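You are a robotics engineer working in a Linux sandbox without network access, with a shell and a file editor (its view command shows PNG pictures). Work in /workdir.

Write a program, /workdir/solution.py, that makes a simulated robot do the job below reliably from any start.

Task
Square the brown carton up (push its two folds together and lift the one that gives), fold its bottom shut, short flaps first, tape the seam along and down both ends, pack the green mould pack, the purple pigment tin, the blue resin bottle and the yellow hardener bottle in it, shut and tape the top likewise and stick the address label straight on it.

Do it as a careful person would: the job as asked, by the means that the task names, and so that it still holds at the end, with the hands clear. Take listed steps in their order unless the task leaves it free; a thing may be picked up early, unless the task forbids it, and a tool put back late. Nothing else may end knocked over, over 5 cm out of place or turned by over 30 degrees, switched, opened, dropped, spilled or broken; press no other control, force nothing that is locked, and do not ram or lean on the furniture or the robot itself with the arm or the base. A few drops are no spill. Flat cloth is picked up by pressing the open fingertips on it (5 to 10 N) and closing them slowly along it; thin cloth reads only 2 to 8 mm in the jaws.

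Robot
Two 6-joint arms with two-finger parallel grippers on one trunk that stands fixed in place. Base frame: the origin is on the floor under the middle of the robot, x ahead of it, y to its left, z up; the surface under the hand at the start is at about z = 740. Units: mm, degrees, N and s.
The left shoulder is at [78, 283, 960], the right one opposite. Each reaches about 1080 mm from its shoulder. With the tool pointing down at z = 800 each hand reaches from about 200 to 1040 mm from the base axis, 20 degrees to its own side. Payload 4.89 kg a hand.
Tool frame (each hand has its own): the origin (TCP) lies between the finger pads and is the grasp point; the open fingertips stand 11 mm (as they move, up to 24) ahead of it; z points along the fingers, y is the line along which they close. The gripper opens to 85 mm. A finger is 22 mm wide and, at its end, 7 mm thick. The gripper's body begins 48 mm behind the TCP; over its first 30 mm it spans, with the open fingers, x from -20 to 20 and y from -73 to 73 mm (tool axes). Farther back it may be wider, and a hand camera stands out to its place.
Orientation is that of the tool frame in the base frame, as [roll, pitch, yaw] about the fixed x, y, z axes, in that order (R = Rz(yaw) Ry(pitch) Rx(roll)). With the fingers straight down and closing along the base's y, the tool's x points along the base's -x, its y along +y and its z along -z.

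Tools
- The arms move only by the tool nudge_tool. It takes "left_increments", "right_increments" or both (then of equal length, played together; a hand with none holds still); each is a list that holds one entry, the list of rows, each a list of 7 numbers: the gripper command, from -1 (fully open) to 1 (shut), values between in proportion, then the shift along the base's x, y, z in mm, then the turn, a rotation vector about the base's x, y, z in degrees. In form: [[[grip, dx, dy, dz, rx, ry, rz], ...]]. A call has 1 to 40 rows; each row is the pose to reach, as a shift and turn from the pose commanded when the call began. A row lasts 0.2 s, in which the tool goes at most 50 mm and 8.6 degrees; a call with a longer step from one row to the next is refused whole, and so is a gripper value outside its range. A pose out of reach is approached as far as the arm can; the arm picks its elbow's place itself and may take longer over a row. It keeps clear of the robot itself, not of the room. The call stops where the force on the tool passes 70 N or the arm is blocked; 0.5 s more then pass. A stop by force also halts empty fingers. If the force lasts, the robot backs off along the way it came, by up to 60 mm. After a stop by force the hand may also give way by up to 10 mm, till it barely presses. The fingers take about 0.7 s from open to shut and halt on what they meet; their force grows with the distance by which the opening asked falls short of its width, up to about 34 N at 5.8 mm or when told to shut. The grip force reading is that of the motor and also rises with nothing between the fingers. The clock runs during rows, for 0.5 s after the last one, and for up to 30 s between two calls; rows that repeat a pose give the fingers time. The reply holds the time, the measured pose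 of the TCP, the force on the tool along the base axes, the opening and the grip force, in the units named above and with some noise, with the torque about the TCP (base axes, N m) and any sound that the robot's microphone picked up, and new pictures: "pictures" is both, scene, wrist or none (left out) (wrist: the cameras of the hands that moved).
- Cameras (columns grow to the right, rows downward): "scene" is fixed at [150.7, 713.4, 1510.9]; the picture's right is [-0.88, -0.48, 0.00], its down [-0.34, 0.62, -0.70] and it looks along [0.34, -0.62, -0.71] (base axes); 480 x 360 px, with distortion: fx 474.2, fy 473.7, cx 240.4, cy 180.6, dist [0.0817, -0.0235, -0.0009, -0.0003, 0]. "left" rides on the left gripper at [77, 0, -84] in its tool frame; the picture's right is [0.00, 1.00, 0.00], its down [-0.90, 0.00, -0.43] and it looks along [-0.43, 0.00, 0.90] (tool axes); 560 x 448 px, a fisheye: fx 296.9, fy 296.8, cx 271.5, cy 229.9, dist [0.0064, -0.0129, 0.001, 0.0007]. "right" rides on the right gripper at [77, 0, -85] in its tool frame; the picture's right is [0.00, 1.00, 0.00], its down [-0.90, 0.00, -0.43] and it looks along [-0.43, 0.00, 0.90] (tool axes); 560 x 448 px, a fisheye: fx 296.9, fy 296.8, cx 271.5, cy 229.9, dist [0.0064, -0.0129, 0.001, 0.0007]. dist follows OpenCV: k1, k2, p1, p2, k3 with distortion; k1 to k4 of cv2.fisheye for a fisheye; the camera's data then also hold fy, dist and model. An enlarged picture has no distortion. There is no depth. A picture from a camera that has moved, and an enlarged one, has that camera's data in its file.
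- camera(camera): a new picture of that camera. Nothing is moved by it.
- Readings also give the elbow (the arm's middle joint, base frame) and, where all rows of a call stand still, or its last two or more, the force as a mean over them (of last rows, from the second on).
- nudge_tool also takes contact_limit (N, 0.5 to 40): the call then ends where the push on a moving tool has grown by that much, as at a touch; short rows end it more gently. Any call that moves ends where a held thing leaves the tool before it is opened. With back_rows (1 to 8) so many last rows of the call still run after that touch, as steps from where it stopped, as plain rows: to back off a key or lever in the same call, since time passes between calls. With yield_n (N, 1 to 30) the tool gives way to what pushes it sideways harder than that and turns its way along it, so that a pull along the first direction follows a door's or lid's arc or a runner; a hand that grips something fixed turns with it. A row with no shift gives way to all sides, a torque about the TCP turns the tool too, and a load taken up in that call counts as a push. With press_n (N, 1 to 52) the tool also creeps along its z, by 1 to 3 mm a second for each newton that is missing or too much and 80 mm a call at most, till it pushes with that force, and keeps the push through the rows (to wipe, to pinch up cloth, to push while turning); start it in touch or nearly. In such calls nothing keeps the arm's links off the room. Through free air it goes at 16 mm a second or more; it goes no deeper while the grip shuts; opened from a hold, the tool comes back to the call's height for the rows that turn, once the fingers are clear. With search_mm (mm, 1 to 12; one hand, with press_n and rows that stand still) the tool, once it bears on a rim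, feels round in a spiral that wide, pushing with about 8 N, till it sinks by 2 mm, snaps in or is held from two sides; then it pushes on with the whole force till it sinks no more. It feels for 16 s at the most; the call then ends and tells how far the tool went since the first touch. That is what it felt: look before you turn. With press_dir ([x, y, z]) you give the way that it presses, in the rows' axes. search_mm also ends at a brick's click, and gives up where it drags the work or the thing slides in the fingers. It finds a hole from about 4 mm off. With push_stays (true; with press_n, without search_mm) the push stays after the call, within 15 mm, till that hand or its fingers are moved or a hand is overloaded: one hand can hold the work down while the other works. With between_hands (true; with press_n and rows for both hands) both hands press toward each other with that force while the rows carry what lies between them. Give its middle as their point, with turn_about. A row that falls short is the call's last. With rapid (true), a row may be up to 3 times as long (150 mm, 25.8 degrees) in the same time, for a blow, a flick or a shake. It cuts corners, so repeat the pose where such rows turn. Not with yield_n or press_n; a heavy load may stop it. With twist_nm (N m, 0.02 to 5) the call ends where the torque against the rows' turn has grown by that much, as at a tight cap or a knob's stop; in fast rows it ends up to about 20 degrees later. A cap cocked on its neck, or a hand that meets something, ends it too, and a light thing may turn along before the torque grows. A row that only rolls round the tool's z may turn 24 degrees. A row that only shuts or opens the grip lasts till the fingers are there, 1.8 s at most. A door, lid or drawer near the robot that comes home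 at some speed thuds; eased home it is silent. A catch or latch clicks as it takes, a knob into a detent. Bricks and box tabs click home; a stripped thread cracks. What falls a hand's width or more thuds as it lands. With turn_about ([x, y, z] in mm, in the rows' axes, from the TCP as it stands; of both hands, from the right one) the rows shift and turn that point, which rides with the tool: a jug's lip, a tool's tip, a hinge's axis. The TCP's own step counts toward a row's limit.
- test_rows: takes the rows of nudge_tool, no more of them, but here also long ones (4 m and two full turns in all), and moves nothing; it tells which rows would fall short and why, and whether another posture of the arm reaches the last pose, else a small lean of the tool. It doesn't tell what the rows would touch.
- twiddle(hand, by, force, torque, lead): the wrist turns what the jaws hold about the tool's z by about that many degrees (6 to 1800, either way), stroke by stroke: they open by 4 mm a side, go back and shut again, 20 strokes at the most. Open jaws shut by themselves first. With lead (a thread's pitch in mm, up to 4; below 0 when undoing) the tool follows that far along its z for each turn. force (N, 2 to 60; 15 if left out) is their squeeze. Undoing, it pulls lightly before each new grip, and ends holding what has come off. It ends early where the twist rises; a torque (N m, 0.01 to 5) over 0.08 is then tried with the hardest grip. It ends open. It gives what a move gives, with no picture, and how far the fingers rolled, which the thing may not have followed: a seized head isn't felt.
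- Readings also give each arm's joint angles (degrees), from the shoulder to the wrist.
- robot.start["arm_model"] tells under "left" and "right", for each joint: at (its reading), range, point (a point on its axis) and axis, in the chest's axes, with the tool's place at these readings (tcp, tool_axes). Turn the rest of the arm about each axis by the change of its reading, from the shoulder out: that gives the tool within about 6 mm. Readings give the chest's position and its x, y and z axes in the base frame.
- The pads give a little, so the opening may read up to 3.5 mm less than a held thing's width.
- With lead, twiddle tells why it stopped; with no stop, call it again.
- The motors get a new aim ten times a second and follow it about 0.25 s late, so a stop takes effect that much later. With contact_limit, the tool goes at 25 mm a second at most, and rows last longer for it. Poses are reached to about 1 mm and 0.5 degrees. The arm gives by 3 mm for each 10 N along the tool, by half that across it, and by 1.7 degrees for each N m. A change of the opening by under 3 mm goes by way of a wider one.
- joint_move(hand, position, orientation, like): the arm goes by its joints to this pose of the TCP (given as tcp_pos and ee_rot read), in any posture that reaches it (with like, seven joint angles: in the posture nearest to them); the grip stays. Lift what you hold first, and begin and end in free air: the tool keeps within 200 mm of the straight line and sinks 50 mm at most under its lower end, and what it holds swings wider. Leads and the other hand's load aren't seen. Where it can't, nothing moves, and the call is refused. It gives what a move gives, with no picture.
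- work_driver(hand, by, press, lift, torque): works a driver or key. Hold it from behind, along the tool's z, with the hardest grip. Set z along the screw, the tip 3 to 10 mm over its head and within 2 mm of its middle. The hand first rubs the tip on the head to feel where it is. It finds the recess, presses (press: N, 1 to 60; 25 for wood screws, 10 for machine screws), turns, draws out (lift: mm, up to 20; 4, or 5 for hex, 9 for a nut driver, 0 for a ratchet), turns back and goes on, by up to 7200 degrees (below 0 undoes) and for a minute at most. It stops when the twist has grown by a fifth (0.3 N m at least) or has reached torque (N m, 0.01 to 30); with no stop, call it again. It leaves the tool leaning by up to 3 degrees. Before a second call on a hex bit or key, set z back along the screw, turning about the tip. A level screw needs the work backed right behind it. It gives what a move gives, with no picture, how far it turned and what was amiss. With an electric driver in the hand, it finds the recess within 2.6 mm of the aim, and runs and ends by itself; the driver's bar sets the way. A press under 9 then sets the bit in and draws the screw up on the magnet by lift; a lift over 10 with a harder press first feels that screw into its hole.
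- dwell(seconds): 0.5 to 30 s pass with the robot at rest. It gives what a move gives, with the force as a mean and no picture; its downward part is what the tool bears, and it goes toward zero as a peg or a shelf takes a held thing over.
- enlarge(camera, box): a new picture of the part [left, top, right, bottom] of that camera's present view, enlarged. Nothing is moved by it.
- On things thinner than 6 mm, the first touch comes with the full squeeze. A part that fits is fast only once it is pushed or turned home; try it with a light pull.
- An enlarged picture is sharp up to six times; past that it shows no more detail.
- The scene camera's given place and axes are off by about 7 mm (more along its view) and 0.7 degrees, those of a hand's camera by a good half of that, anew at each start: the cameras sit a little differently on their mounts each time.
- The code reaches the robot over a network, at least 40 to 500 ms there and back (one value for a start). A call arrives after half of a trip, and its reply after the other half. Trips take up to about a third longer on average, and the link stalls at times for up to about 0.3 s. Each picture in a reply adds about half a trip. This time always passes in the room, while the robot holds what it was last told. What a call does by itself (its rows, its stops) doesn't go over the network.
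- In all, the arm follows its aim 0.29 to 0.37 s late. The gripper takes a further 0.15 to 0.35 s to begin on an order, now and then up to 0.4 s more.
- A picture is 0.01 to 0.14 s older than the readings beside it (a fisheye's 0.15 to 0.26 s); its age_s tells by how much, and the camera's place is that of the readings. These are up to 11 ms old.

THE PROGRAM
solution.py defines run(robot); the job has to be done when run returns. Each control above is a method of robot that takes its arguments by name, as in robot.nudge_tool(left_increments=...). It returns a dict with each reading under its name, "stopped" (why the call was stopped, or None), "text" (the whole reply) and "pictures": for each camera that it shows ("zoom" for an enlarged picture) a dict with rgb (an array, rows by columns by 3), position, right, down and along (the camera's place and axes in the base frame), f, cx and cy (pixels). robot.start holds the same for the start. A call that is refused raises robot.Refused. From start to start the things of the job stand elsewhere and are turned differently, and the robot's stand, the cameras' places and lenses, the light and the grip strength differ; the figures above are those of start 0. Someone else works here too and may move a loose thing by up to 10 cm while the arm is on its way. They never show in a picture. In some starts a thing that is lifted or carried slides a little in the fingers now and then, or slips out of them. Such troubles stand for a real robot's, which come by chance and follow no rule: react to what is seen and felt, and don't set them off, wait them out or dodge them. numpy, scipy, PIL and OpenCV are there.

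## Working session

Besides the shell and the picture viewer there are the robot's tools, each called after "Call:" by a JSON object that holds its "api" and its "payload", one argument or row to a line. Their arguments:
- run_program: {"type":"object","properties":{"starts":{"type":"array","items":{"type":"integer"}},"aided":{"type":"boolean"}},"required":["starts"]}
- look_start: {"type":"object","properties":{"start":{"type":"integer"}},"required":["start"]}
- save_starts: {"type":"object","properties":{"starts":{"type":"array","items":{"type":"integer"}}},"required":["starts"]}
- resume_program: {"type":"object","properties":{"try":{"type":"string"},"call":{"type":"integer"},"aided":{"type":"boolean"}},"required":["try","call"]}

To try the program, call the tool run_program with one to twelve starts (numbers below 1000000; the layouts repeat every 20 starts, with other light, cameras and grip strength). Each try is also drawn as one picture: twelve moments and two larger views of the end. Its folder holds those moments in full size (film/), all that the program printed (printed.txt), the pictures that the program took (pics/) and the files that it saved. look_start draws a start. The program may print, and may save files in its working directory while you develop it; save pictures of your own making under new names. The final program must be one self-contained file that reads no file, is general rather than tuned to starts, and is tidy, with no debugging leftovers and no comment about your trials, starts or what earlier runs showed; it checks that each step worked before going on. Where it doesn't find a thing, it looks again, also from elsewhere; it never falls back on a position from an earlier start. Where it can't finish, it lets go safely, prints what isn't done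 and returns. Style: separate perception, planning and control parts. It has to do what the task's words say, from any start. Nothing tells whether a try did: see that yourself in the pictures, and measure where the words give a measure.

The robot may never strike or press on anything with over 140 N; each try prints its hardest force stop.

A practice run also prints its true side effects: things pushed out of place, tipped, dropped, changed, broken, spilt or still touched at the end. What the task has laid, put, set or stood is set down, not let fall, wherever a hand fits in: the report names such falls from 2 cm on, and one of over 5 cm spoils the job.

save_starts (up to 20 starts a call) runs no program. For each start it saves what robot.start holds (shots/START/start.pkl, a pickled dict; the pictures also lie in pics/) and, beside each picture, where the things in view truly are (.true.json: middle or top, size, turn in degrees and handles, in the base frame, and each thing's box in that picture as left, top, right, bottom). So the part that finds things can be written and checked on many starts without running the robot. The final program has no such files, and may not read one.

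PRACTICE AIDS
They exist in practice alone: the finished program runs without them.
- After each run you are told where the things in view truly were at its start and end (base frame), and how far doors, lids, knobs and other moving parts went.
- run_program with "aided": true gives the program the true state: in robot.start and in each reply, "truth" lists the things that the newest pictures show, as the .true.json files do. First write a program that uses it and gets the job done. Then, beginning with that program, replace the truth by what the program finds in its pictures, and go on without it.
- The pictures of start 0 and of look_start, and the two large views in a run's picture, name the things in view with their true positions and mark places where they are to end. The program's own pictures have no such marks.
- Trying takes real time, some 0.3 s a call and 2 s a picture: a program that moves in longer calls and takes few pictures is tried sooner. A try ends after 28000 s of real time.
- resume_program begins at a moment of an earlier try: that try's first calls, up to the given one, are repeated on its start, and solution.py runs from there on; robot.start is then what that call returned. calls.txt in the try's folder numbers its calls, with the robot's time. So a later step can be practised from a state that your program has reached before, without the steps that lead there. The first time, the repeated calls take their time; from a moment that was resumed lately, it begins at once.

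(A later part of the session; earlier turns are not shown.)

```bash
cd /workdir && sed -n 1,340p eyes.py
```

```text
from base import *

# ================================================================ perception: pictures


COLOURS = {  # log red/green and log blue/green against the table's wood, their spread, log brightness from and to
    "green": (-0.51, -0.02, 0.11, -0.9, 1), "purple": (0.15, 0.82, 0.17, -1.2, 1), "blue": (-0.56, 0.62, 0.17, -1, 1),
    "yellow": (0.03, -0.85, 0.25, -0.9, 1), "red": (0.68, 0.16, 0.2, -0.8, 1), "orange": (0.19, -0.38, 0.13, -1, 1),
    "white": (-0.16, 0.22, 0.08, 0.25, 2), "dark": (-0.2, 0.27, 0.1, -2, -0.1), "mat": (0.06, 0.38, 0.08, -0.6, 1),
    "cap": (-0.16, 0.22, 0.14, -0.5, 2), "wood": (0.0, -0.01, 0.07, -0.9, 1), "card": (0.02, -0.06, 0.04, -0.9, 1)}


def remembered(method):
    """Keeps an object's latest few results of a method."""
    @functools.wraps(method)
    def recall(self, key):
        store = vars(self).setdefault("results", {})
        result = store[method, key] = store.pop((method, key)) if (method, key) in store else method(self, key)
        if len(store) > 4:
            del store[next(iter(store))]
        return result
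    return recall


class Image:
    """Colours and edges of an image whose `project` maps points to pixels."""

    def logs(self):
        return np.log((self.rgb + 4.0) / (self.wood + 4)).astype(np.float32)

    @remembered
    def colour(self, name):
        """How well each pixel shows a colour, from 0 to 1."""
        red, blue, spread, darkest, brightest = COLOURS[name]
        logs = cv2.GaussianBlur(self.logs, (0, 0), 0.7)
        off = ((logs[..., 0] - logs[..., 1] - red) ** 2 + (logs[..., 2] - logs[..., 1] - blue) ** 2) / spread ** 2
        bright = logs.max(-1)
        return (self.open / (1 + off ** 2) * np.clip(np.minimum(bright - darkest, brightest - bright) * 6, 0, 1)).astype(np.float32)

    @remembered
    def tint(self, name):
        """As `colour`, but the strong colours also count in deep shade."""
        hue, logs = vec(*COLOURS[name][:2]), cv2.GaussianBlur(self.logs, (0, 0), 0.7)
        if norm(hue) < 0.4:
            return self.colour(name)
        along, across = np.moveaxis((logs[..., ::2] - logs[..., 1:2]) @ np.array([hue, hue[::-1] * (1, -1)]).T / dot(hue, hue), -1, 0)
        return (np.clip((along - 0.42) / 0.3, 0, 1) * np.clip(3 - 6 * np.abs(across) / np.maximum(along, 0.7), 0, 1)).astype(np.float32)

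    @remembered
    def edges(self, blur):
        """Edge strength from 0 to 1, as a vector at twice the edge's angle."""
        logs = cv2.GaussianBlur(self.logs, (0, 0), 0.9)
        across, down = (cv2.Sobel(logs, cv2.CV_32F, *order, scale=1 / 8) for order in ((1, 0), (0, 1)))
        field = np.dstack([dot(across, across) - dot(down, down), 2 * dot(across, down)])
        size = norm(field)[..., None] + 1e-9
        field = field / size * (np.sqrt(size) / (np.sqrt(size) + 0.04)) * self.open[..., None]
        return cv2.GaussianBlur(field.astype(np.float32), (0, 0), blur) * np.float32(np.sqrt(max(1, blur / 1.5)))


class Mosaic(Image):
    """The bench from straight above at one height: the median of all pictures."""

    def __init__(self, pictures, z, step=2.0):
        self.grid, self.step, self.wood = plane_grid(*BENCH, step, z), step, vec(120, 100, 75)
        layers = np.full((len(pictures), *self.grid.shape), np.inf, np.float32)
        for layer, picture in zip(layers, pictures):
            pixels = picture.project(self.grid)
            shown, logs = sample(picture.open, pixels) > 0.99, sample(picture.logs, pixels)
            layer[shown] = (logs - logs[..., 1:2] * (1, 0, 1))[shown]
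        count = np.isfinite(layers[..., :1]).sum(0)
        layers.sort(0)
        middle = np.nan_to_num(np.take_along_axis(layers, count[None] // 2 % len(layers), 0)[0], posinf=0)
        self.open, self.logs = (count[..., 0] > 0).astype(np.float32), (middle + middle[..., 1:2] * (1, 0, 1)).astype(np.float32)

    def project(self, points):
        return (points[..., 1::-1] - self.grid[0, 0, 1::-1]) / self.step


class Picture(Image):
    """A picture of a hand's camera, with its geometry."""

    def __init__(self, hand, data, mount, wood):
        self.hand, self.rgb = hand, np.ascontiguousarray(data["rgb"])
        self.given = Frame(data["position"], turn(rotvec(np.column_stack([data["right"], data["down"], data["along"]]))))
        self.frame = self.given @ mount
        self.focal, self.middle = vec(data["f"], data.get("fy", data["f"])), vec(data["cx"], data["cy"])
        self.dist = data["dist"]
        self.open = np.ones(self.rgb.shape[:2], np.float32)
        self.wood = wood

    def stretch(self, angle):
        return 1 + angle ** 2 * np.polyval(self.dist[::-1], angle ** 2)

    def project(self, points):
        local = (points - self.frame.p) @ self.frame.R
        off = np.hypot(local[..., 0], local[..., 1]) + 1e-9
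        angle = np.minimum(np.arctan2(off, local[..., 2]), 1.5)
        return self.middle + self.focal * local[..., :2] * (angle * self.stretch(angle) / off)[..., None]

    def sights(self, pixels):
        """Directions of pixels in the camera's own axes."""
        flat = (pixels - self.middle) / self.focal
        angle = off = norm(flat) + 1e-9
        for _ in range(5):
            angle = off / self.stretch(angle)
        return np.concatenate([flat * (np.sin(angle) / off)[..., None], np.cos(angle)[..., None]], -1)

    def at_height(self, pixels, z):
        rays = self.sights(pixels) @ self.frame.R.T
        return self.frame.p + rays * ((z - self.frame.p[2]) / rays[..., 2:])

    def hide(self, balls):
        """Marks what the robot's own parts cover, and the dark rim of the lens."""
        rows, columns = self.open.shape
        rays = self.sights(np.stack(np.meshgrid(np.arange(2, columns, 4), np.arange(2, rows, 4)), -1))
        local = (balls[:, :3] - self.frame.p) @ self.frame.R
        near = norm(local) > balls[:, 3] + 8
        limit = np.sqrt(1 - ((balls[near, 3] + 3) / norm(local[near])) ** 2)
        covered = (rays @ unit(local[near]).T > limit).any(-1) | (rays[..., 2] < cos(58))
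        self.open = cv2.resize((~covered).astype(np.float32), (columns, rows), interpolation=cv2.INTER_NEAREST)


def sample(image, pixels):
    """Values of an image at any array of pixels, zero outside it."""
    flat = pixels.reshape(-1, 2).astype(np.float32)
    padded = np.resize(flat, (len(flat) // 512 + 1, 512, 2))
    values = cv2.remap(image, padded, None, cv2.INTER_LINEAR)
    return values.reshape(-1, *image.shape[2:])[:len(flat)].reshape(*pixels.shape[:-1], *image.shape[2:])


def plane_grid(x_range, y_range, step, z=TABLE):
    return np.stack(np.broadcast_arrays(np.arange(*x_range, step)[:, None], np.arange(*y_range, step)[None], z), -1).astype(float)


BENCH = (150, 1100), (-620, 620)


def calibrate(pictures):
    """How each camera really sits on its mount, from features seen in several pictures."""
    grid, sift, found = plane_grid(*BENCH, 1.25), cv2.SIFT_create(1200, contrastThreshold=0.02), []
    for picture in pictures:
        pixels = picture.project(grid)
        grey = cv2.cvtColor(picture.rgb, cv2.COLOR_RGB2GRAY)
        view = sample(cv2.convertScaleAbs(grey, alpha=110 / np.median(grey)), pixels)
        mask = cv2.erode((sample(picture.open, pixels) > 0.99).astype(np.uint8), np.ones((15, 15)))
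        keys, codes = sift.detectAndCompute(view, mask)
        places = sample(grid.astype(np.float32), np.array([key.pt for key in keys]) - 0.25)
        found.append((picture.sights(picture.project(places)), codes, places))
    pairs = []
    for i, j in zip(*np.triu_indices(len(pictures), 1)):
        (sights_i, codes_i, places_i), (sights_j, codes_j, places_j) = found[i], found[j]
        matches = [(m.queryIdx, m.trainIdx) for m, n in cv2.BFMatcher().knnMatch(codes_i, codes_j, k=2) if m.distance < 0.7 * n.distance]
        matches = np.array([(a, b) for a, b in matches if norm(places_i[a] - places_j[b]) < 120]).reshape(-1, 2).astype(int)
        if len(matches) > 5 and norm(pictures[i].given.p - pictures[j].given.p) > 60:
            pairs.append((pictures[i], pictures[j], sights_i[matches[:, 0]], sights_j[matches[:, 1]]))

    def mounts(values):
        return {hand: Frame(part[:3], turn(part[3:] / 10)) for hand, part in zip(HANDS, values.reshape(2, 6))}

    def misses(values):
        mount, errors = mounts(values), [values / 10]
        for one, other, sights_a, sights_b in pairs:
            a, b = one.given @ mount[one.hand], other.given @ mount[other.hand]
            rays_a, rays_b, base = sights_a @ a.R.T, sights_b @ b.R.T, unit(b.p - a.p)
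            normal_a, normal_b = np.cross(base, rays_a), np.cross(base, rays_b)
            errors.append(300 * dot(normal_a, rays_b) / np.hypot(norm(normal_a), norm(normal_b)))
        return np.concatenate(errors)

    values = np.zeros(12)
    for scale in (3.0, 1.0, 0.3):
        values = least_squares(misses, values, loss="cauchy", f_scale=scale, max_nfev=20).x
    return mounts(values)


def wood_colour(pictures):
    """The colour of the table's wood in one camera, for its white balance."""
    grid = plane_grid((300, 800), (-200, 350), 6.0)
    logs = np.log(np.vstack([sample(p.rgb, p.project(grid))[sample(p.open, p.project(grid)) > 0.99] for p in pictures]) + 1.0)
    logs = logs[(np.abs(logs[:, 0] - logs[:, 2] - 0.55) < 0.35) & (np.diff(logs) < 0).all(1)]
    return np.exp(np.median(logs - logs[:, 1:2], 0) + np.median(logs[:, 1]))


# ================================================================ perception: matching


def match_colours(pictures, marks, window, yaws, step, base=TABLE):
    """Scores a thing's marks (colour, height, points, weight) all over a window. Returns scores, places and yaws."""
    margin = int(max(norm(points).max() for _, _, points, _ in marks) / step) + 1
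    ranges = [(low - margin * step, high + margin * step) for low, high in window]
    layers = {}
    for height in {height for _, height, _, _ in marks}:
        grid = plane_grid(*ranges, step, base + height)
        pixels = [picture.project(grid) for picture in pictures]
        seen = sum(sample(picture.open, at) for picture, at in zip(pictures, pixels))
        for colour in {colour for colour, at, _, _ in marks if at == height}:
            layers[colour, height] = sum(sample(p.colour(colour), at) for p, at in zip(pictures, pixels)) / (seen + 0.03 * len(pictures))
    places = grid[margin:-margin, margin:-margin, :2]
    scores = np.zeros((len(yaws), *places.shape[:2]), np.float32)
    for score, yaw in zip(scores, yaws):
        for colour, height, points, weight in marks:
            for i, j in np.rint(points @ rz(yaw)[:2].T / step).astype(int) + margin:
                score += weight / len(points) * layers[colour, height][i:i + len(score), j:j + score.shape[1]]
    return scores.max(0), places, np.asarray(yaws)[scores.argmax(0)]


def spot(pictures, marks, window, yaws, step=4.0, base=TABLE, allowed=None):
    """The best match of a thing's marks, and its score."""
    scores, places, turns = match_colours(pictures, marks, window, yaws, step, base)
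    if allowed is not None:
        scores = np.where(allowed(places), scores, -1)
    best = np.unravel_index(scores.argmax(), scores.shape)
    fine = turns[best] + np.arange(-4, 4.1, 1) * (len(yaws) > 1)
    scores, places, turns = match_colours(pictures, marks, around(places[best], 2 * step), np.unique(fine), 1.0, base)
    scores = cv2.GaussianBlur(scores, (0, 0), 1.0)
    best = np.unravel_index(scores.argmax(), scores.shape)
    return on_table(*places[best], turns[best], base), float(scores[best])


def around(place, reach):
    return [(middle - reach, middle + reach) for middle in place[:2]]


def line(start, end, gap=8.0):
    """Points along an edge, each with the edge's direction."""
    start, end = vec(*start), vec(*end)
    count = max(2, int(norm(end - start) / gap))
    return np.array([(start + (end - start) * (k + 0.5) / count, unit(end - start)) for k in range(count)])


def outline(corners, gap=8.0):
    return np.vstack([line(a, b, gap) for a, b in zip(corners, np.roll(corners, -1, 0))])


def circle(radius, z, x=0, y=0, count=20):
    angles = np.arange(count) * 360 / count
    return np.stack([vec(x, y, z) + radius * level(angles), level(angles + 90)], 1)


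def rectangle(x_range, y_range, z, gap=8.0):
    return outline([(x_range[i], y_range[j], z) for i, j in ((0, 0), (0, 1), (1, 1), (1, 0))], gap)


def edge_strength(image, points, directions, blur):
    """How strongly an image shows an edge at each point, along its direction."""
    pixels = image.project(points)
    way = unit(image.project(points + directions) - pixels)
    field = sample(image.edges(blur), pixels)
    return field[..., 0] * (way[..., 1] ** 2 - way[..., 0] ** 2) - field[..., 1] * 2 * way[..., 0] * way[..., 1]


def match_edges(views, pose, moves, blur):
    """Mean edge strength for shifts and turns (x, y, yaw) of a pose in its own plane. A view is an image and its edges."""
    total, count = 0, 0
    c, s = cos(moves[:, 2:]), sin(moves[:, 2:])
    for image, edges in views:
        x, y, z = np.moveaxis(edges, -1, 0).reshape(3, 1, -1)
        turned = np.stack([c * x - s * y, s * x + c * y, z + 0 * c], -1).reshape(len(moves), len(edges), 2, 3)
        points = pose @ (turned[:, :, 0] + (moves * (1, 1, 0))[:, None])
        total, count = total + edge_strength(image, points, turned[:, :, 1] @ pose.R.T, blur).sum(1), count + len(edges)
    return total / max(count, 1)


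def lattice(reach, step, turn_reach, turn_step):
    shifts, turns = (np.arange(-int(r / s), int(r / s) + 1) * s for r, s in ((reach, step), (turn_reach, turn_step)))
    return np.stack(np.meshgrid(shifts, shifts, turns), -1).reshape(-1, 3)


def align(views, pose, reach, turn_reach=0.0):
    """Shifts and turns a pose until its edges lie on those in the pictures. Returns it with its score."""
    radius = max(norm(edges[:, 0, :2]).max(initial=10) for _, edges in views)
    step = np.clip(reach / 6, 1, 6)
    while True:
        turn_step = np.degrees(step / radius) * 1.3
        moves = lattice(reach, step, turn_reach, turn_step)
        scores = np.concatenate([match_edges(views, pose, part, max(0.7, round(step * 0.6, 1))) for part in np.array_split(moves, len(moves) // 400 + 1)])
        pose = pose @ on_table(*moves[scores.argmax()], 0)
        if step < 0.4:
            return pose, float(scores.max())
        reach, step, turn_reach = 1.51 * step, step / 2, 1.51 * turn_step * (turn_reach > 0)


def contour(pixels, count=36):
    """Evenly spaced pixels round the convex hull of some."""
    hull = cv2.convexHull(pixels.astype(np.float32))[:, 0]
    hull = np.vstack([hull, hull[:1]])
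    marks = np.concatenate([[0], np.cumsum(norm(np.diff(hull, axis=0)))])
    return np.stack([np.interp(np.linspace(0, marks[-1], count, endpoint=False), marks, axis) for axis in hull.T], -1)


def match_silhouettes(pictures, parts, pose, shifts, depths):
    """For shifts of a pose, how much more of their colours its convex parts (colour, points, weight) show inside their outlines than outside."""
    scores = np.zeros(len(shifts))
    for colour, points, weight in parts:
        points, total, count = pose @ points, 0, 8.0
        for picture in pictures:
            rim, middle = contour(picture.project(points)), points.mean(0)
            slides = (picture.project(middle + shifts) - picture.project(middle))[:, None, None]
            inner, outer = (rim + sign * vec(*depths)[:, None, None] * (rim - rim.mean(0)) + slides for sign in (-1, 1))
            shown = sample(picture.open, inner) * sample(picture.open, outer)
            contrast = shown * (sample(picture.tint(colour), inner) - sample(picture.tint(colour), outer))
            total, count = total + contrast.mean(1).sum(1), count + shown.mean(1).sum(1)
        scores += weight * total / count
    return scores


def fit_silhouettes(pictures, parts, poses, reach, step, depths):
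    """The best of some poses, each shifted by up to `reach`, and its score."""
    shifts = lattice(reach, step, 0, 1)
    scores = np.array([match_silhouettes(pictures, parts, pose, shifts, depths) for pose in poses])
    pose, shift = np.unravel_index(scores.argmax(), scores.shape)
    return poses[pose] + shifts[shift], float(scores.max())


def fit_freely(pictures, parts, pose):
    """A pose shifted and turned in all directions until its parts' outlines fit, and its score."""
    cube = vec(*itertools.product((0, -1, 1), repeat=3))
    for step, depths in ((8, (0.2, 0.5)), (4, (0.15, 0.4)), (2, (0.08, 0.25))):
        for _ in range(6):
            poses = [pose @ Frame(R=turn(step * axis)) for axis in (0 * X, X, -X, Y / 2, -Y / 2, Z / 2, -Z / 2)]
            scores = np.array([match_silhouettes(pictures, parts, option, step * cube, depths) for option in poses])
            turned, shifted = np.unravel_index(scores.argmax(), scores.shape)
            pose = poses[turned] + step * cube[shifted]
            if not turned and not shifted:
                break
    return pose, float(scores.max())


class Cameras:
    """Turns replies into pictures, with what was learnt about each hand's camera."""

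    def __init__(self):
        self.mounts, self.wood = {hand: Frame() for hand in HANDS}, {hand: vec(120, 100, 75) for hand in HANDS}

    def pictures(self, reply, loads):
        parts = np.vstack([Sweep(hand, [tool_pose(reply, hand)], min(reply[hand + "_opening"], 85), loads.get(hand)).balls[0] for hand in HANDS])
        pictures = [Picture(hand, reply["pictures"][hand], self.mounts[hand], self.wood[hand]) for hand in HANDS if hand in reply["pictures"]]
        for picture in pictures:
            picture.hide(parts)
        return pictures
```

```bash
cd /workdir && sed -n 340,670p eyes.py
```

```text
        return pictures

    def learn(self, replies):
        """Calibrates from replies that show the bench, and returns their pictures."""
        pictures = [picture for reply in replies for picture in self.pictures(reply, {})]
        self.mounts = calibrate(pictures)
        self.wood = {hand: wood_colour([picture for picture in pictures if picture.hand == hand]) for hand in HANDS}
        return [picture for reply in replies for picture in self.pictures(reply, {})]


# ================================================================ perception: the things on the bench


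def item_marks(item):
    body, half = item.height - 1.6 * item.cap, item.width / 2
    if item.cap:
        return [(item.colour, body - 8, ring(half - 5), 0.4), (item.colour, 15, ring(half / 2), 0.3), (item.colour, body / 2, ring(half + 7), -0.3),
                ("white", item.height, ring(item.cap - 4), 0.4), ("white", item.height, ring(item.cap + 5), -0.3)]
    inner, outer = (rectangle((-r, r), (-r, r), 0, 12)[:, 0] if item.square else ring(r) for r in (half - 4, half + 5))
    return [(item.colour, body - 2, inner, 0.6), (item.colour, body / 2, ring(half / 2), 0.4), (item.colour, body - 2, outer, -0.5)]


def item_parts(item):
    half = item.width / 2
    if item.square:
        return [(item.colour, item.block(Frame()).corners(), 1.0)]
    body = [(half, 0), (half, item.height - 28), (item.cap, item.height - 19)] if item.cap else [(half, 0), (half, item.height)]
    parts = [(item.colour, body, 0.7), ("cap", [(item.cap, item.height - 15), (item.cap, item.height)], 0.3)] if item.cap else [(item.colour, body, 1.0)]
    return [(colour, np.vstack([ring(radius, count=20) + z * Z for radius, z in profile]), weight) for colour, profile, weight in parts]


def fit_item(pictures, item, feet):
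    """The pose near one of some rough ones in which an item's outline fits best, and its score."""
    parts = item_parts(item)
    foot, score = fit_silhouettes(pictures, parts, feet, 21, 3, (0.15, 0.4))
    for step in (1.5, 0.5):
        middle, turns = item.middle(foot), np.arange(-3, 4) * 1.7 * step if len(feet) > 1 else [0]
        feet = [Frame(middle, rz(yaw)) @ (foot - middle) for yaw in turns]
        foot, score = fit_silhouettes(pictures, parts, feet, 3 * step, step, (0.05, 0.12, 0.3))
    return foot, score


def fit_standing(pictures, item, place, base):
    half = item.width / 2
    foot, score = fit_item(pictures, item, [on_table(*place[:2], yaw, base) for yaw in range(0, 90 if item.square else 1, 10)])
    edges = rectangle((-half, half), (-half, half), item.height, 6) if item.square else circle(item.cap or half, item.height)
    return align([(picture, edges) for picture in pictures], foot, 2, 2 * item.square)[0], score


def fit_lying(pictures, item, place, base):
    return fit_item(pictures, item, [item.lying(*place[:2], yaw, base) for yaw in range(0, 360 if item.cap else 180, 12)])


def find_item(pictures, item, window, base=TABLE, allowed=None):
    """The foot of an item that stands upright, or None."""
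    rough, score = spot(pictures, item_marks(item), window, np.arange(0, 90, 7.5) if item.square else [0.0], base=base, allowed=allowed)
    return fit_standing(pictures, item, rough.p, base)[0] if score > 0.38 else None


ITEM_SEEN = 0.2  # the least score of an item's outline


def refind_item(pictures, item, foot):
    """An item that rests about as it is known to, or None."""
    fit, base = (fit_standing, foot.p[2]) if stands(foot) else (fit_lying, foot.p[2] - item.width / 2)
    found, score = fit(pictures, item, item.middle(foot), base)
    return found if score > ITEM_SEEN else None


def find_fallen(pictures, item, window, floors):
    """An item that stands or lies anywhere in a window, or None. `floors` gives the heights on which it may rest at a point."""
    marks, places = [(item.colour, 28, np.vstack([ring(7), ring(15)]), 1.0), (item.colour, 28, ring(62, count=20), -1.0)], []
    for _ in range(2):
        places.append(spot(pictures, marks, window, [0.0], 5.0, allowed=lambda grid: np.all([norm(grid - other[:2]) > 45 for other in places], 0))[0].p)
    fits = [(foot, score + 0.03 * stands(foot) - 0.001 * (base - floors(place)[0]))
            for place in places for base in floors(place) for foot, score in (fit(pictures, item, place, base) for fit in (fit_standing, fit_lying))]
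    foot, score = max(fits, key=lambda fit: fit[1])
    return foot if score > ITEM_SEEN + 0.05 else None


GUN_MARKS = [("red", 53, ring(26, *ROLL[:2]), 0.3), ("orange", 53, ring(46, *ROLL[:2]), 0.3), ("red", 53, ring(46, *ROLL[:2]), -0.3),
             ("red", 40, patch(range(-145, -35, 12), (-24, -12)), 0.4), ("red", 40, patch(range(-145, -35, 12), (-37, 1)), -0.3)]
GUN_EDGES = np.vstack([circle(38, 53, *ROLL[:2], 28), circle(54.5, 53, *ROLL[:2], 28),
                       line((-145, -29, 40), (-35, -29, 40), 5), line((-145, -7, 40), (-35, -7, 40), 5)])


def find_gun(pictures, window, yaws=np.arange(0, 360, 6)):
    gun, score = spot(pictures, GUN_MARKS, window, yaws, 5.0)
    return align([(picture, GUN_EDGES) for picture in pictures], gun, 4, 3)[0] + GUN_HEIGHT * Z if score > 0.42 else None


GUN_PARTS = [("red", gun_blocks(Frame())[2].corners(), 0.6), ("orange", np.vstack([ring(54.5, *ROLL[:2], 20) + z * Z for z in (-24, 24)]), 0.4)]
GUN_SEEN = 0.15  # the least score of the gun's outline


def refind_gun(pictures, gun):
    """A gun that rests about as it is known to, or None."""
    found, score = fit_silhouettes(pictures, GUN_PARTS, [Frame(gun.p, rz(yaw) @ gun.R) for yaw in range(-6, 7, 2)], 12, 2, (0.1, 0.3))
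    return found if score > GUN_SEEN else None


def find_fallen_gun(pictures, window, floors):
    """A gun that lies either way up on or a little above one of some heights, or None."""
    fits = []
    for base, half in itertools.product(floors, (0, 180)):
        marks = [(colour, height, points @ rx(half), weight) for colour, height, points, weight in GUN_MARKS[3:]]
        marks.append(("orange", 45, ring(46, *ROLL[:2], 16)[:9] @ rx(half), 0.4))
        rough = spot(pictures, marks, window, np.arange(0, 360, 6), 5.0, base)[0]
        fits.append(fit_freely(pictures, GUN_PARTS, rough @ Frame(GUN_HEIGHT * Z, rx(half))))
    gun, score = max(fits, key=lambda fit: fit[1])
    print([(f.p.round(), round(f.yaw), round(f.R[2,2],2), round(s,3)) for f,s in fits])
    return gun if score > GUN_SEEN else None


LABEL_MARKS = [("white", LABEL_HEIGHT, np.vstack([patch(range(-45, 50, 10), (-23, 23)), patch((-46, 46), (-12, 0, 12))]), 0.7),
               ("white", LABEL_HEIGHT, np.vstack([patch(range(-45, 50, 10), (-33, 33)), patch((-57, 58), (-12, 0, 12))]), -0.7),
               ("dark", 10, patch(range(25, 140, 20), (-25, 0, 25)), 0.3)]
LABEL_EDGES = rectangle((-50, 50), (-27, 27), LABEL_HEIGHT - 0.5, 6)


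def find_label(pictures, window, yaws=np.arange(0, 360, 6)):
    label, score = spot(pictures, LABEL_MARKS, window, yaws)
    return align([(picture, LABEL_EDGES) for picture in pictures], label, 4, 4)[0] if score > 0.5 else None


LEAFLET_MARKS = [("white", 8, patch((12,), range(-200, 201, 20)), 0.6), ("white", 8, patch((-8,), range(-200, 201, 20)), -0.6),
                 ("white", 8, patch((10, 20), (-202, 202)), 0.2), ("white", 8, patch((5, 12), (-222, 222)), -0.2),
                 ("white", 140, patch((102,), range(-200, 201, 20)), 0.2)]


def find_leaflets(pictures):
    """The leaflets that lean on the wall."""
    found = []
    for _ in range(2):
        def apart(places):
            return np.all([norm(places - other.p[:2]) > 400 for other in found], 0)

        leaflet, score = spot(pictures, LEAFLET_MARKS, BENCH, np.arange(-60, 61, 3), 6.0, allowed=apart)
        found += [leaflet] * (score > 0.65)
    return found


FLAT_EDGES = np.vstack([line((s * x0, y0, z), (s * x1, y1, z), gap) for s in (1, -1) for x0, y0, x1, y1, z, gap in (
    (112, 155, 112, 30, 9, 10), (116, 25, 116, -158, 10, 10), (47, 155, 47, 30, 9, 14), (51, 25, 51, -158, 10, 14),
    (53, 30, 110, 30, 11, 4), (53, 26, 110, 26, 11, 4), (0, 157, 110, 156, 7, 10), (0, -163, 50, -163, 7, 10), (53, -159, 114, -159, 7, 10))])
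FLAT_MARKS = [("card", 9, patch((-100, -75, -25, 25, 75, 100), (-145, -100, -50, 0, 55, 100, 145)), 1.0),
              ("card", 9, np.vstack([patch((-128, 128), range(-150, 151, 30)), patch(range(-100, 101, 25), (-175, 170))]), -0.7)]


def find_flat(pictures, window):
    rough, score = spot(pictures, FLAT_MARKS, window, np.arange(0, 180, 5), 6.0)
    views = [(picture, FLAT_EDGES) for picture in pictures]
    return max((align(views, rough.turned(half), 15, 6) for half in (0, 180)), key=lambda found: found[1])[0] if score > 0.55 else None


class Clutter:
    """The other things on the craft mat, as one low obstacle."""

    top = TABLE + 66

    def __init__(self, pictures, known):
        self.view = Mosaic(pictures, TABLE + 2)
        mat = ndimage.binary_opening(self.view.colour("mat") > 0.4, iterations=4)
        parts, count = ndimage.label(mat)
        mat &= (np.bincount(parts.ravel()) > 1200)[parts]
        self.mat = self.view.grid[mat]
        inside = np.zeros(mat.shape, np.uint8)
        if mat.any():
            cv2.fillConvexPoly(inside, cv2.convexHull(np.argwhere(mat)[:, ::-1].astype(np.int32)), 1)
        taken = inside.astype(bool) & (self.view.colour("mat") < 0.3) & (self.view.colour("wood") * ~ndimage.binary_erosion(inside, iterations=8) < 0.5)
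        for block in known:
            taken &= block.distance(self.view.grid * (1, 1, 0) + block.frame.p[2] * Z) > 6
        taken = ndimage.binary_opening(taken, iterations=5)
        self.free = (ndimage.distance_transform_edt(~taken) * self.view.step - 2 if taken.any() else np.full(mat.shape, 500)).astype(np.float32)

    def distance(self, points):
        pixels = np.clip(self.view.project(points), 0, np.array(self.free.shape[::-1]) - 1)
        aside, above = sample(self.free, pixels), points[..., 2] - self.top
        return np.hypot(np.maximum(aside, 0), np.maximum(above, 0)) + np.minimum(np.maximum(aside, above), 0)


def find_bench(pictures):
    """Everything on the bench, and the names of what was not found."""
    flat, gun, label, leaflets = find_flat(pictures, BENCH), find_gun(pictures, BENCH), find_label(pictures, BENCH), find_leaflets(pictures)

    def before_leaflets(places):
        return np.all([(places - leaflet.p[:2]) @ leaflet.R[:2, 0] < 10 + 500 * (np.abs((places - leaflet.p[:2]) @ leaflet.R[:2, 1]) > 215)
                       for leaflet in leaflets], 0)

    goods = {item: find_item(pictures, item, BENCH, allowed=before_leaflets) for item in GOODS}
    named = {"carton": flat, "tape gun": gun, "label": label, **{item.name: foot for item, foot in goods.items()}}
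    missing = [name for name, pose in named.items() if pose is None]
    if missing:
        return None, missing
    known = [flat_block(flat), *gun_blocks(gun), *feeder_blocks(label), *(item.block(foot) for item, foot in goods.items())]
    clutter = Clutter(pictures, known)
    footprints = [*(block.corners() for block in known), *(leaflet @ patch((0,), (-210, 210)) for leaflet in leaflets), clutter.mat]
    fixed = [clutter, *feeder_blocks(label), *(block for leaflet in leaflets for block in leaflet_blocks(leaflet))]
    return Bench(fixed, ConvexHull(np.vstack(footprints)[:, :2]).equations, flat, gun, label, goods), []


# ================================================================ perception: the carton and what the hands hold


CARTON_SEEN = 0.12  # the least score of a carton's edges


def in_sight(picture, points, blocks):
    """Which points a picture shows, with some blocks in the way."""
    shown = sample(picture.open, picture.project(points)) > 0.99
    for block in blocks:
        eye, rays = block.frame.inverse() @ picture.frame.p, (points - picture.frame.p) @ block.frame.R + 1e-9
        cuts = (np.array([-block.half, block.half])[:, None] - eye) / rays
        enter, leave = cuts.min(0).max(-1), cuts.max(0).min(-1)
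        shown &= (enter > leave) | ((1 - enter) * norm(rays) < 2.5)
    return shown


def panel_views(pictures, carton, panels, frame=Frame()):
    """The edges of some of the carton's panels that each picture shows, in a frame."""
    edges = []
    for panel in panels:
        x, y, z = panel.half
        for face in (-x, x):
            edges.append(outline(panel.frame @ [(face, -y, -z), (face, y, -z), (face, y, z), (face, -y, z)], 12))
    edges, blocks = np.vstack(edges), carton.panels()
    local = (edges - [frame.p, (0, 0, 0)]) @ frame.R
    return [(picture, local[in_sight(picture, edges[:, 0], blocks)]) for picture in pictures]


def panel_score(pictures, carton, panels, blur):
    return match_edges(panel_views(pictures, carton, panels), Frame(), np.zeros((1, 3)), blur)[0]


def place_carton(pictures, carton, reach, turn_reach):
    """Shifts and turns the carton on the table to fit the pictures. Returns it with its score."""
    level_frame = Frame(carton.frame.p)
    found, score = align(panel_views(pictures, carton, carton.panels(), level_frame), level_frame, reach, turn_reach)
    return carton.changed(frame=found @ level_frame.inverse() @ carton.frame), score


def best_value(score, middle, reach):
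    """The angle near a guess with the highest score(angle, blur)."""
    for step, blur in ((4.0, 1.5), (1.0, 0.7)):
        middle = best_of(middle + np.arange(-reach, reach + 0.1, step), lambda angle: score(angle, blur))[0]
        reach = step
    return middle


def find_skew(pictures, carton, reach):
    """The carton with how far it is from square, and its score."""
    def leaning_by(skew):
        return carton.changed(skew=skew, frame=carton.frame + (carton.wall(under).p - carton.changed(skew=skew).wall(under).p))

    under = min((1, 3), key=lambda k: carton.wall(k).p[2])
    carton = max((place_carton(pictures, leaning_by(skew), 36, 9) for skew in range(-reach, reach + 1, 6)), key=lambda fit: fit[1])[0]
    return max((place_carton(pictures, leaning_by(carton.skew + more), 6, 2) for more in range(-4, 5)), key=lambda fit: fit[1])


def find_flaps(pictures, carton, walls, reach=32):
    """The carton with the measured angles of some of its upper flaps."""
    for wall in walls:
        def bent(angle):
            return carton.changed(upper=np.where(np.arange(4) == wall, angle, carton.upper))

        carton = bent(best_value(lambda angle, blur: panel_score(pictures, bent(angle), [bent(angle).flap(wall)], blur), carton.upper[wall], reach))
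    return carton


def taped_share(pictures, carton, face, start, end):
    """The share of a line on a face of the carton (x outward) along which it is more orange than at both sides."""
    points = line((0, 0, start), (0, 0, end), 4)[:, 0]
    lanes = [face @ (points + y * Y) for y in (-10, 10, -48, 48)]
    tints = np.full((len(pictures), len(points)), np.nan)
    for tint, picture in zip(tints, pictures):
        shown = np.all([in_sight(picture, lane, carton.panels()) for lane in lanes], 0)
        shown &= unit(picture.frame.p - lanes[0]) @ face.R[:, 0] > cos(76)
        warmth = [sample(picture.logs, picture.project(lane)) @ vec(1, 0, -1) for lane in lanes]
        tint[shown] = (np.min(warmth[:2], 0) - np.max(warmth[2:], 0))[shown]
    seen = np.isfinite(tints).any(0)
    return (np.nanmax(tints[:, seen], 0) > 0.15).mean() if seen.mean() > 0.5 else None


def find_tape(pictures, carton):
    """The taped shares of the seam and of its two ends; None for one that no picture shows."""
    ends = [(carton.wall(k) @ Frame(BOARD * X), TOP - 8, TOP - 42) for k in (0, 2)]
    return [taped_share(pictures, carton, *strip) for strip in [(carton.frame @ Frame((TOP + 1) * Z, ry(-90)), -90, 90), *ends]]


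def find_grip(picture, tool):
    """The tool's pose in the gun's frame, from the rim of the roll's hub in the hand's own camera; None if it shows no hub."""
    def grip(values):
        return Frame(USUAL_GRIP.p + values[:3], ry(values[3]) @ USUAL_GRIP.R)

    def misses(values):
        eye = grip(values) @ tool.inverse() @ picture.frame
        rays = sights @ eye.R.T
        points = eye.p + rays * ((HUB_FACE - eye.p[2]) / rays[:, 2:])
        return np.append(norm((points - ROLL)[:, :2]) - HUB_RADIUS, values * (0.02, 1.5, 0.05, 0.02))

    logs = cv2.GaussianBlur(picture.logs, (0, 0), 1.0)
    red = ndimage.binary_opening((logs[..., 0] - logs[..., 1] > 0.3) & (logs[..., 2] > logs[..., 1] - 0.1), iterations=3)
    blobs = cv2.findContours(red.astype(np.uint8), cv2.RETR_EXTERNAL, cv2.CHAIN_APPROX_NONE)[0]
    blobs = [blob[:, 0] for blob in blobs if cv2.contourArea(blob) > 5000 and blob[:, 0, 1].min() < picture.middle[1] - 100]
    if not blobs:
        return None
    rim = max(blobs, key=len)
    sights = picture.sights(rim[rim[:, 1] > 4].astype(float))
    fit = least_squares(misses, np.zeros(4), loss="soft_l1", f_scale=0.3)
    return grip(fit.x) if np.median(np.abs(fit.fun)) < 0.6 else None


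def find_held_label(picture, tool):
    """How the label in the fingers is shifted and turned from its usual seat, from the other hand's picture; None if it shows none."""
    def fit(droop):
        steps = [vec(cos(angle), 0, -sin(angle)) * LABEL_PART for angle in (droop, 1.25 * droop)]
        spine = np.vstack([X * (PINCH - 50), np.cumsum([X * (LABEL_PART - 50), *steps], 0)])
        edges = outline(np.vstack([spine + 27 * Y, spine[::-1] - 27 * Y]), 5)
        return (*align([(picture, edges[edges[:, 0, 0] > spine[0, 0] + 1])], pinched_label(tool), 15, 24), spine)

    label, score, spine = max(map(fit, range(0, 25, 4)), key=lambda found: found[1])
    margins = label @ np.vstack([line(spine[1] + y * Y, spine[3] + y * Y)[:, 0] for y in (-24, 24)])
    white = sample(picture.colour("cap"), picture.project(margins)).mean()
    return pinched_label(tool).inverse() @ label if score > 0.3 and white > 0.5 else None


def find_stuck_label(pictures, place):
    """The label on the carton near its intended place, or None."""
    marks = [(colour, 0, points, weight) for colour, _, points, weight in LABEL_MARKS[:2]]
    label, score = spot(pictures, marks, around(place.p, 50), place.yaw + np.arange(-40, 41, 5), base=place.p[2])
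    return align([(picture, LABEL_EDGES * (1, 1, 0)) for picture in pictures], label, 4, 4)[0] if score > 0.3 else None
```

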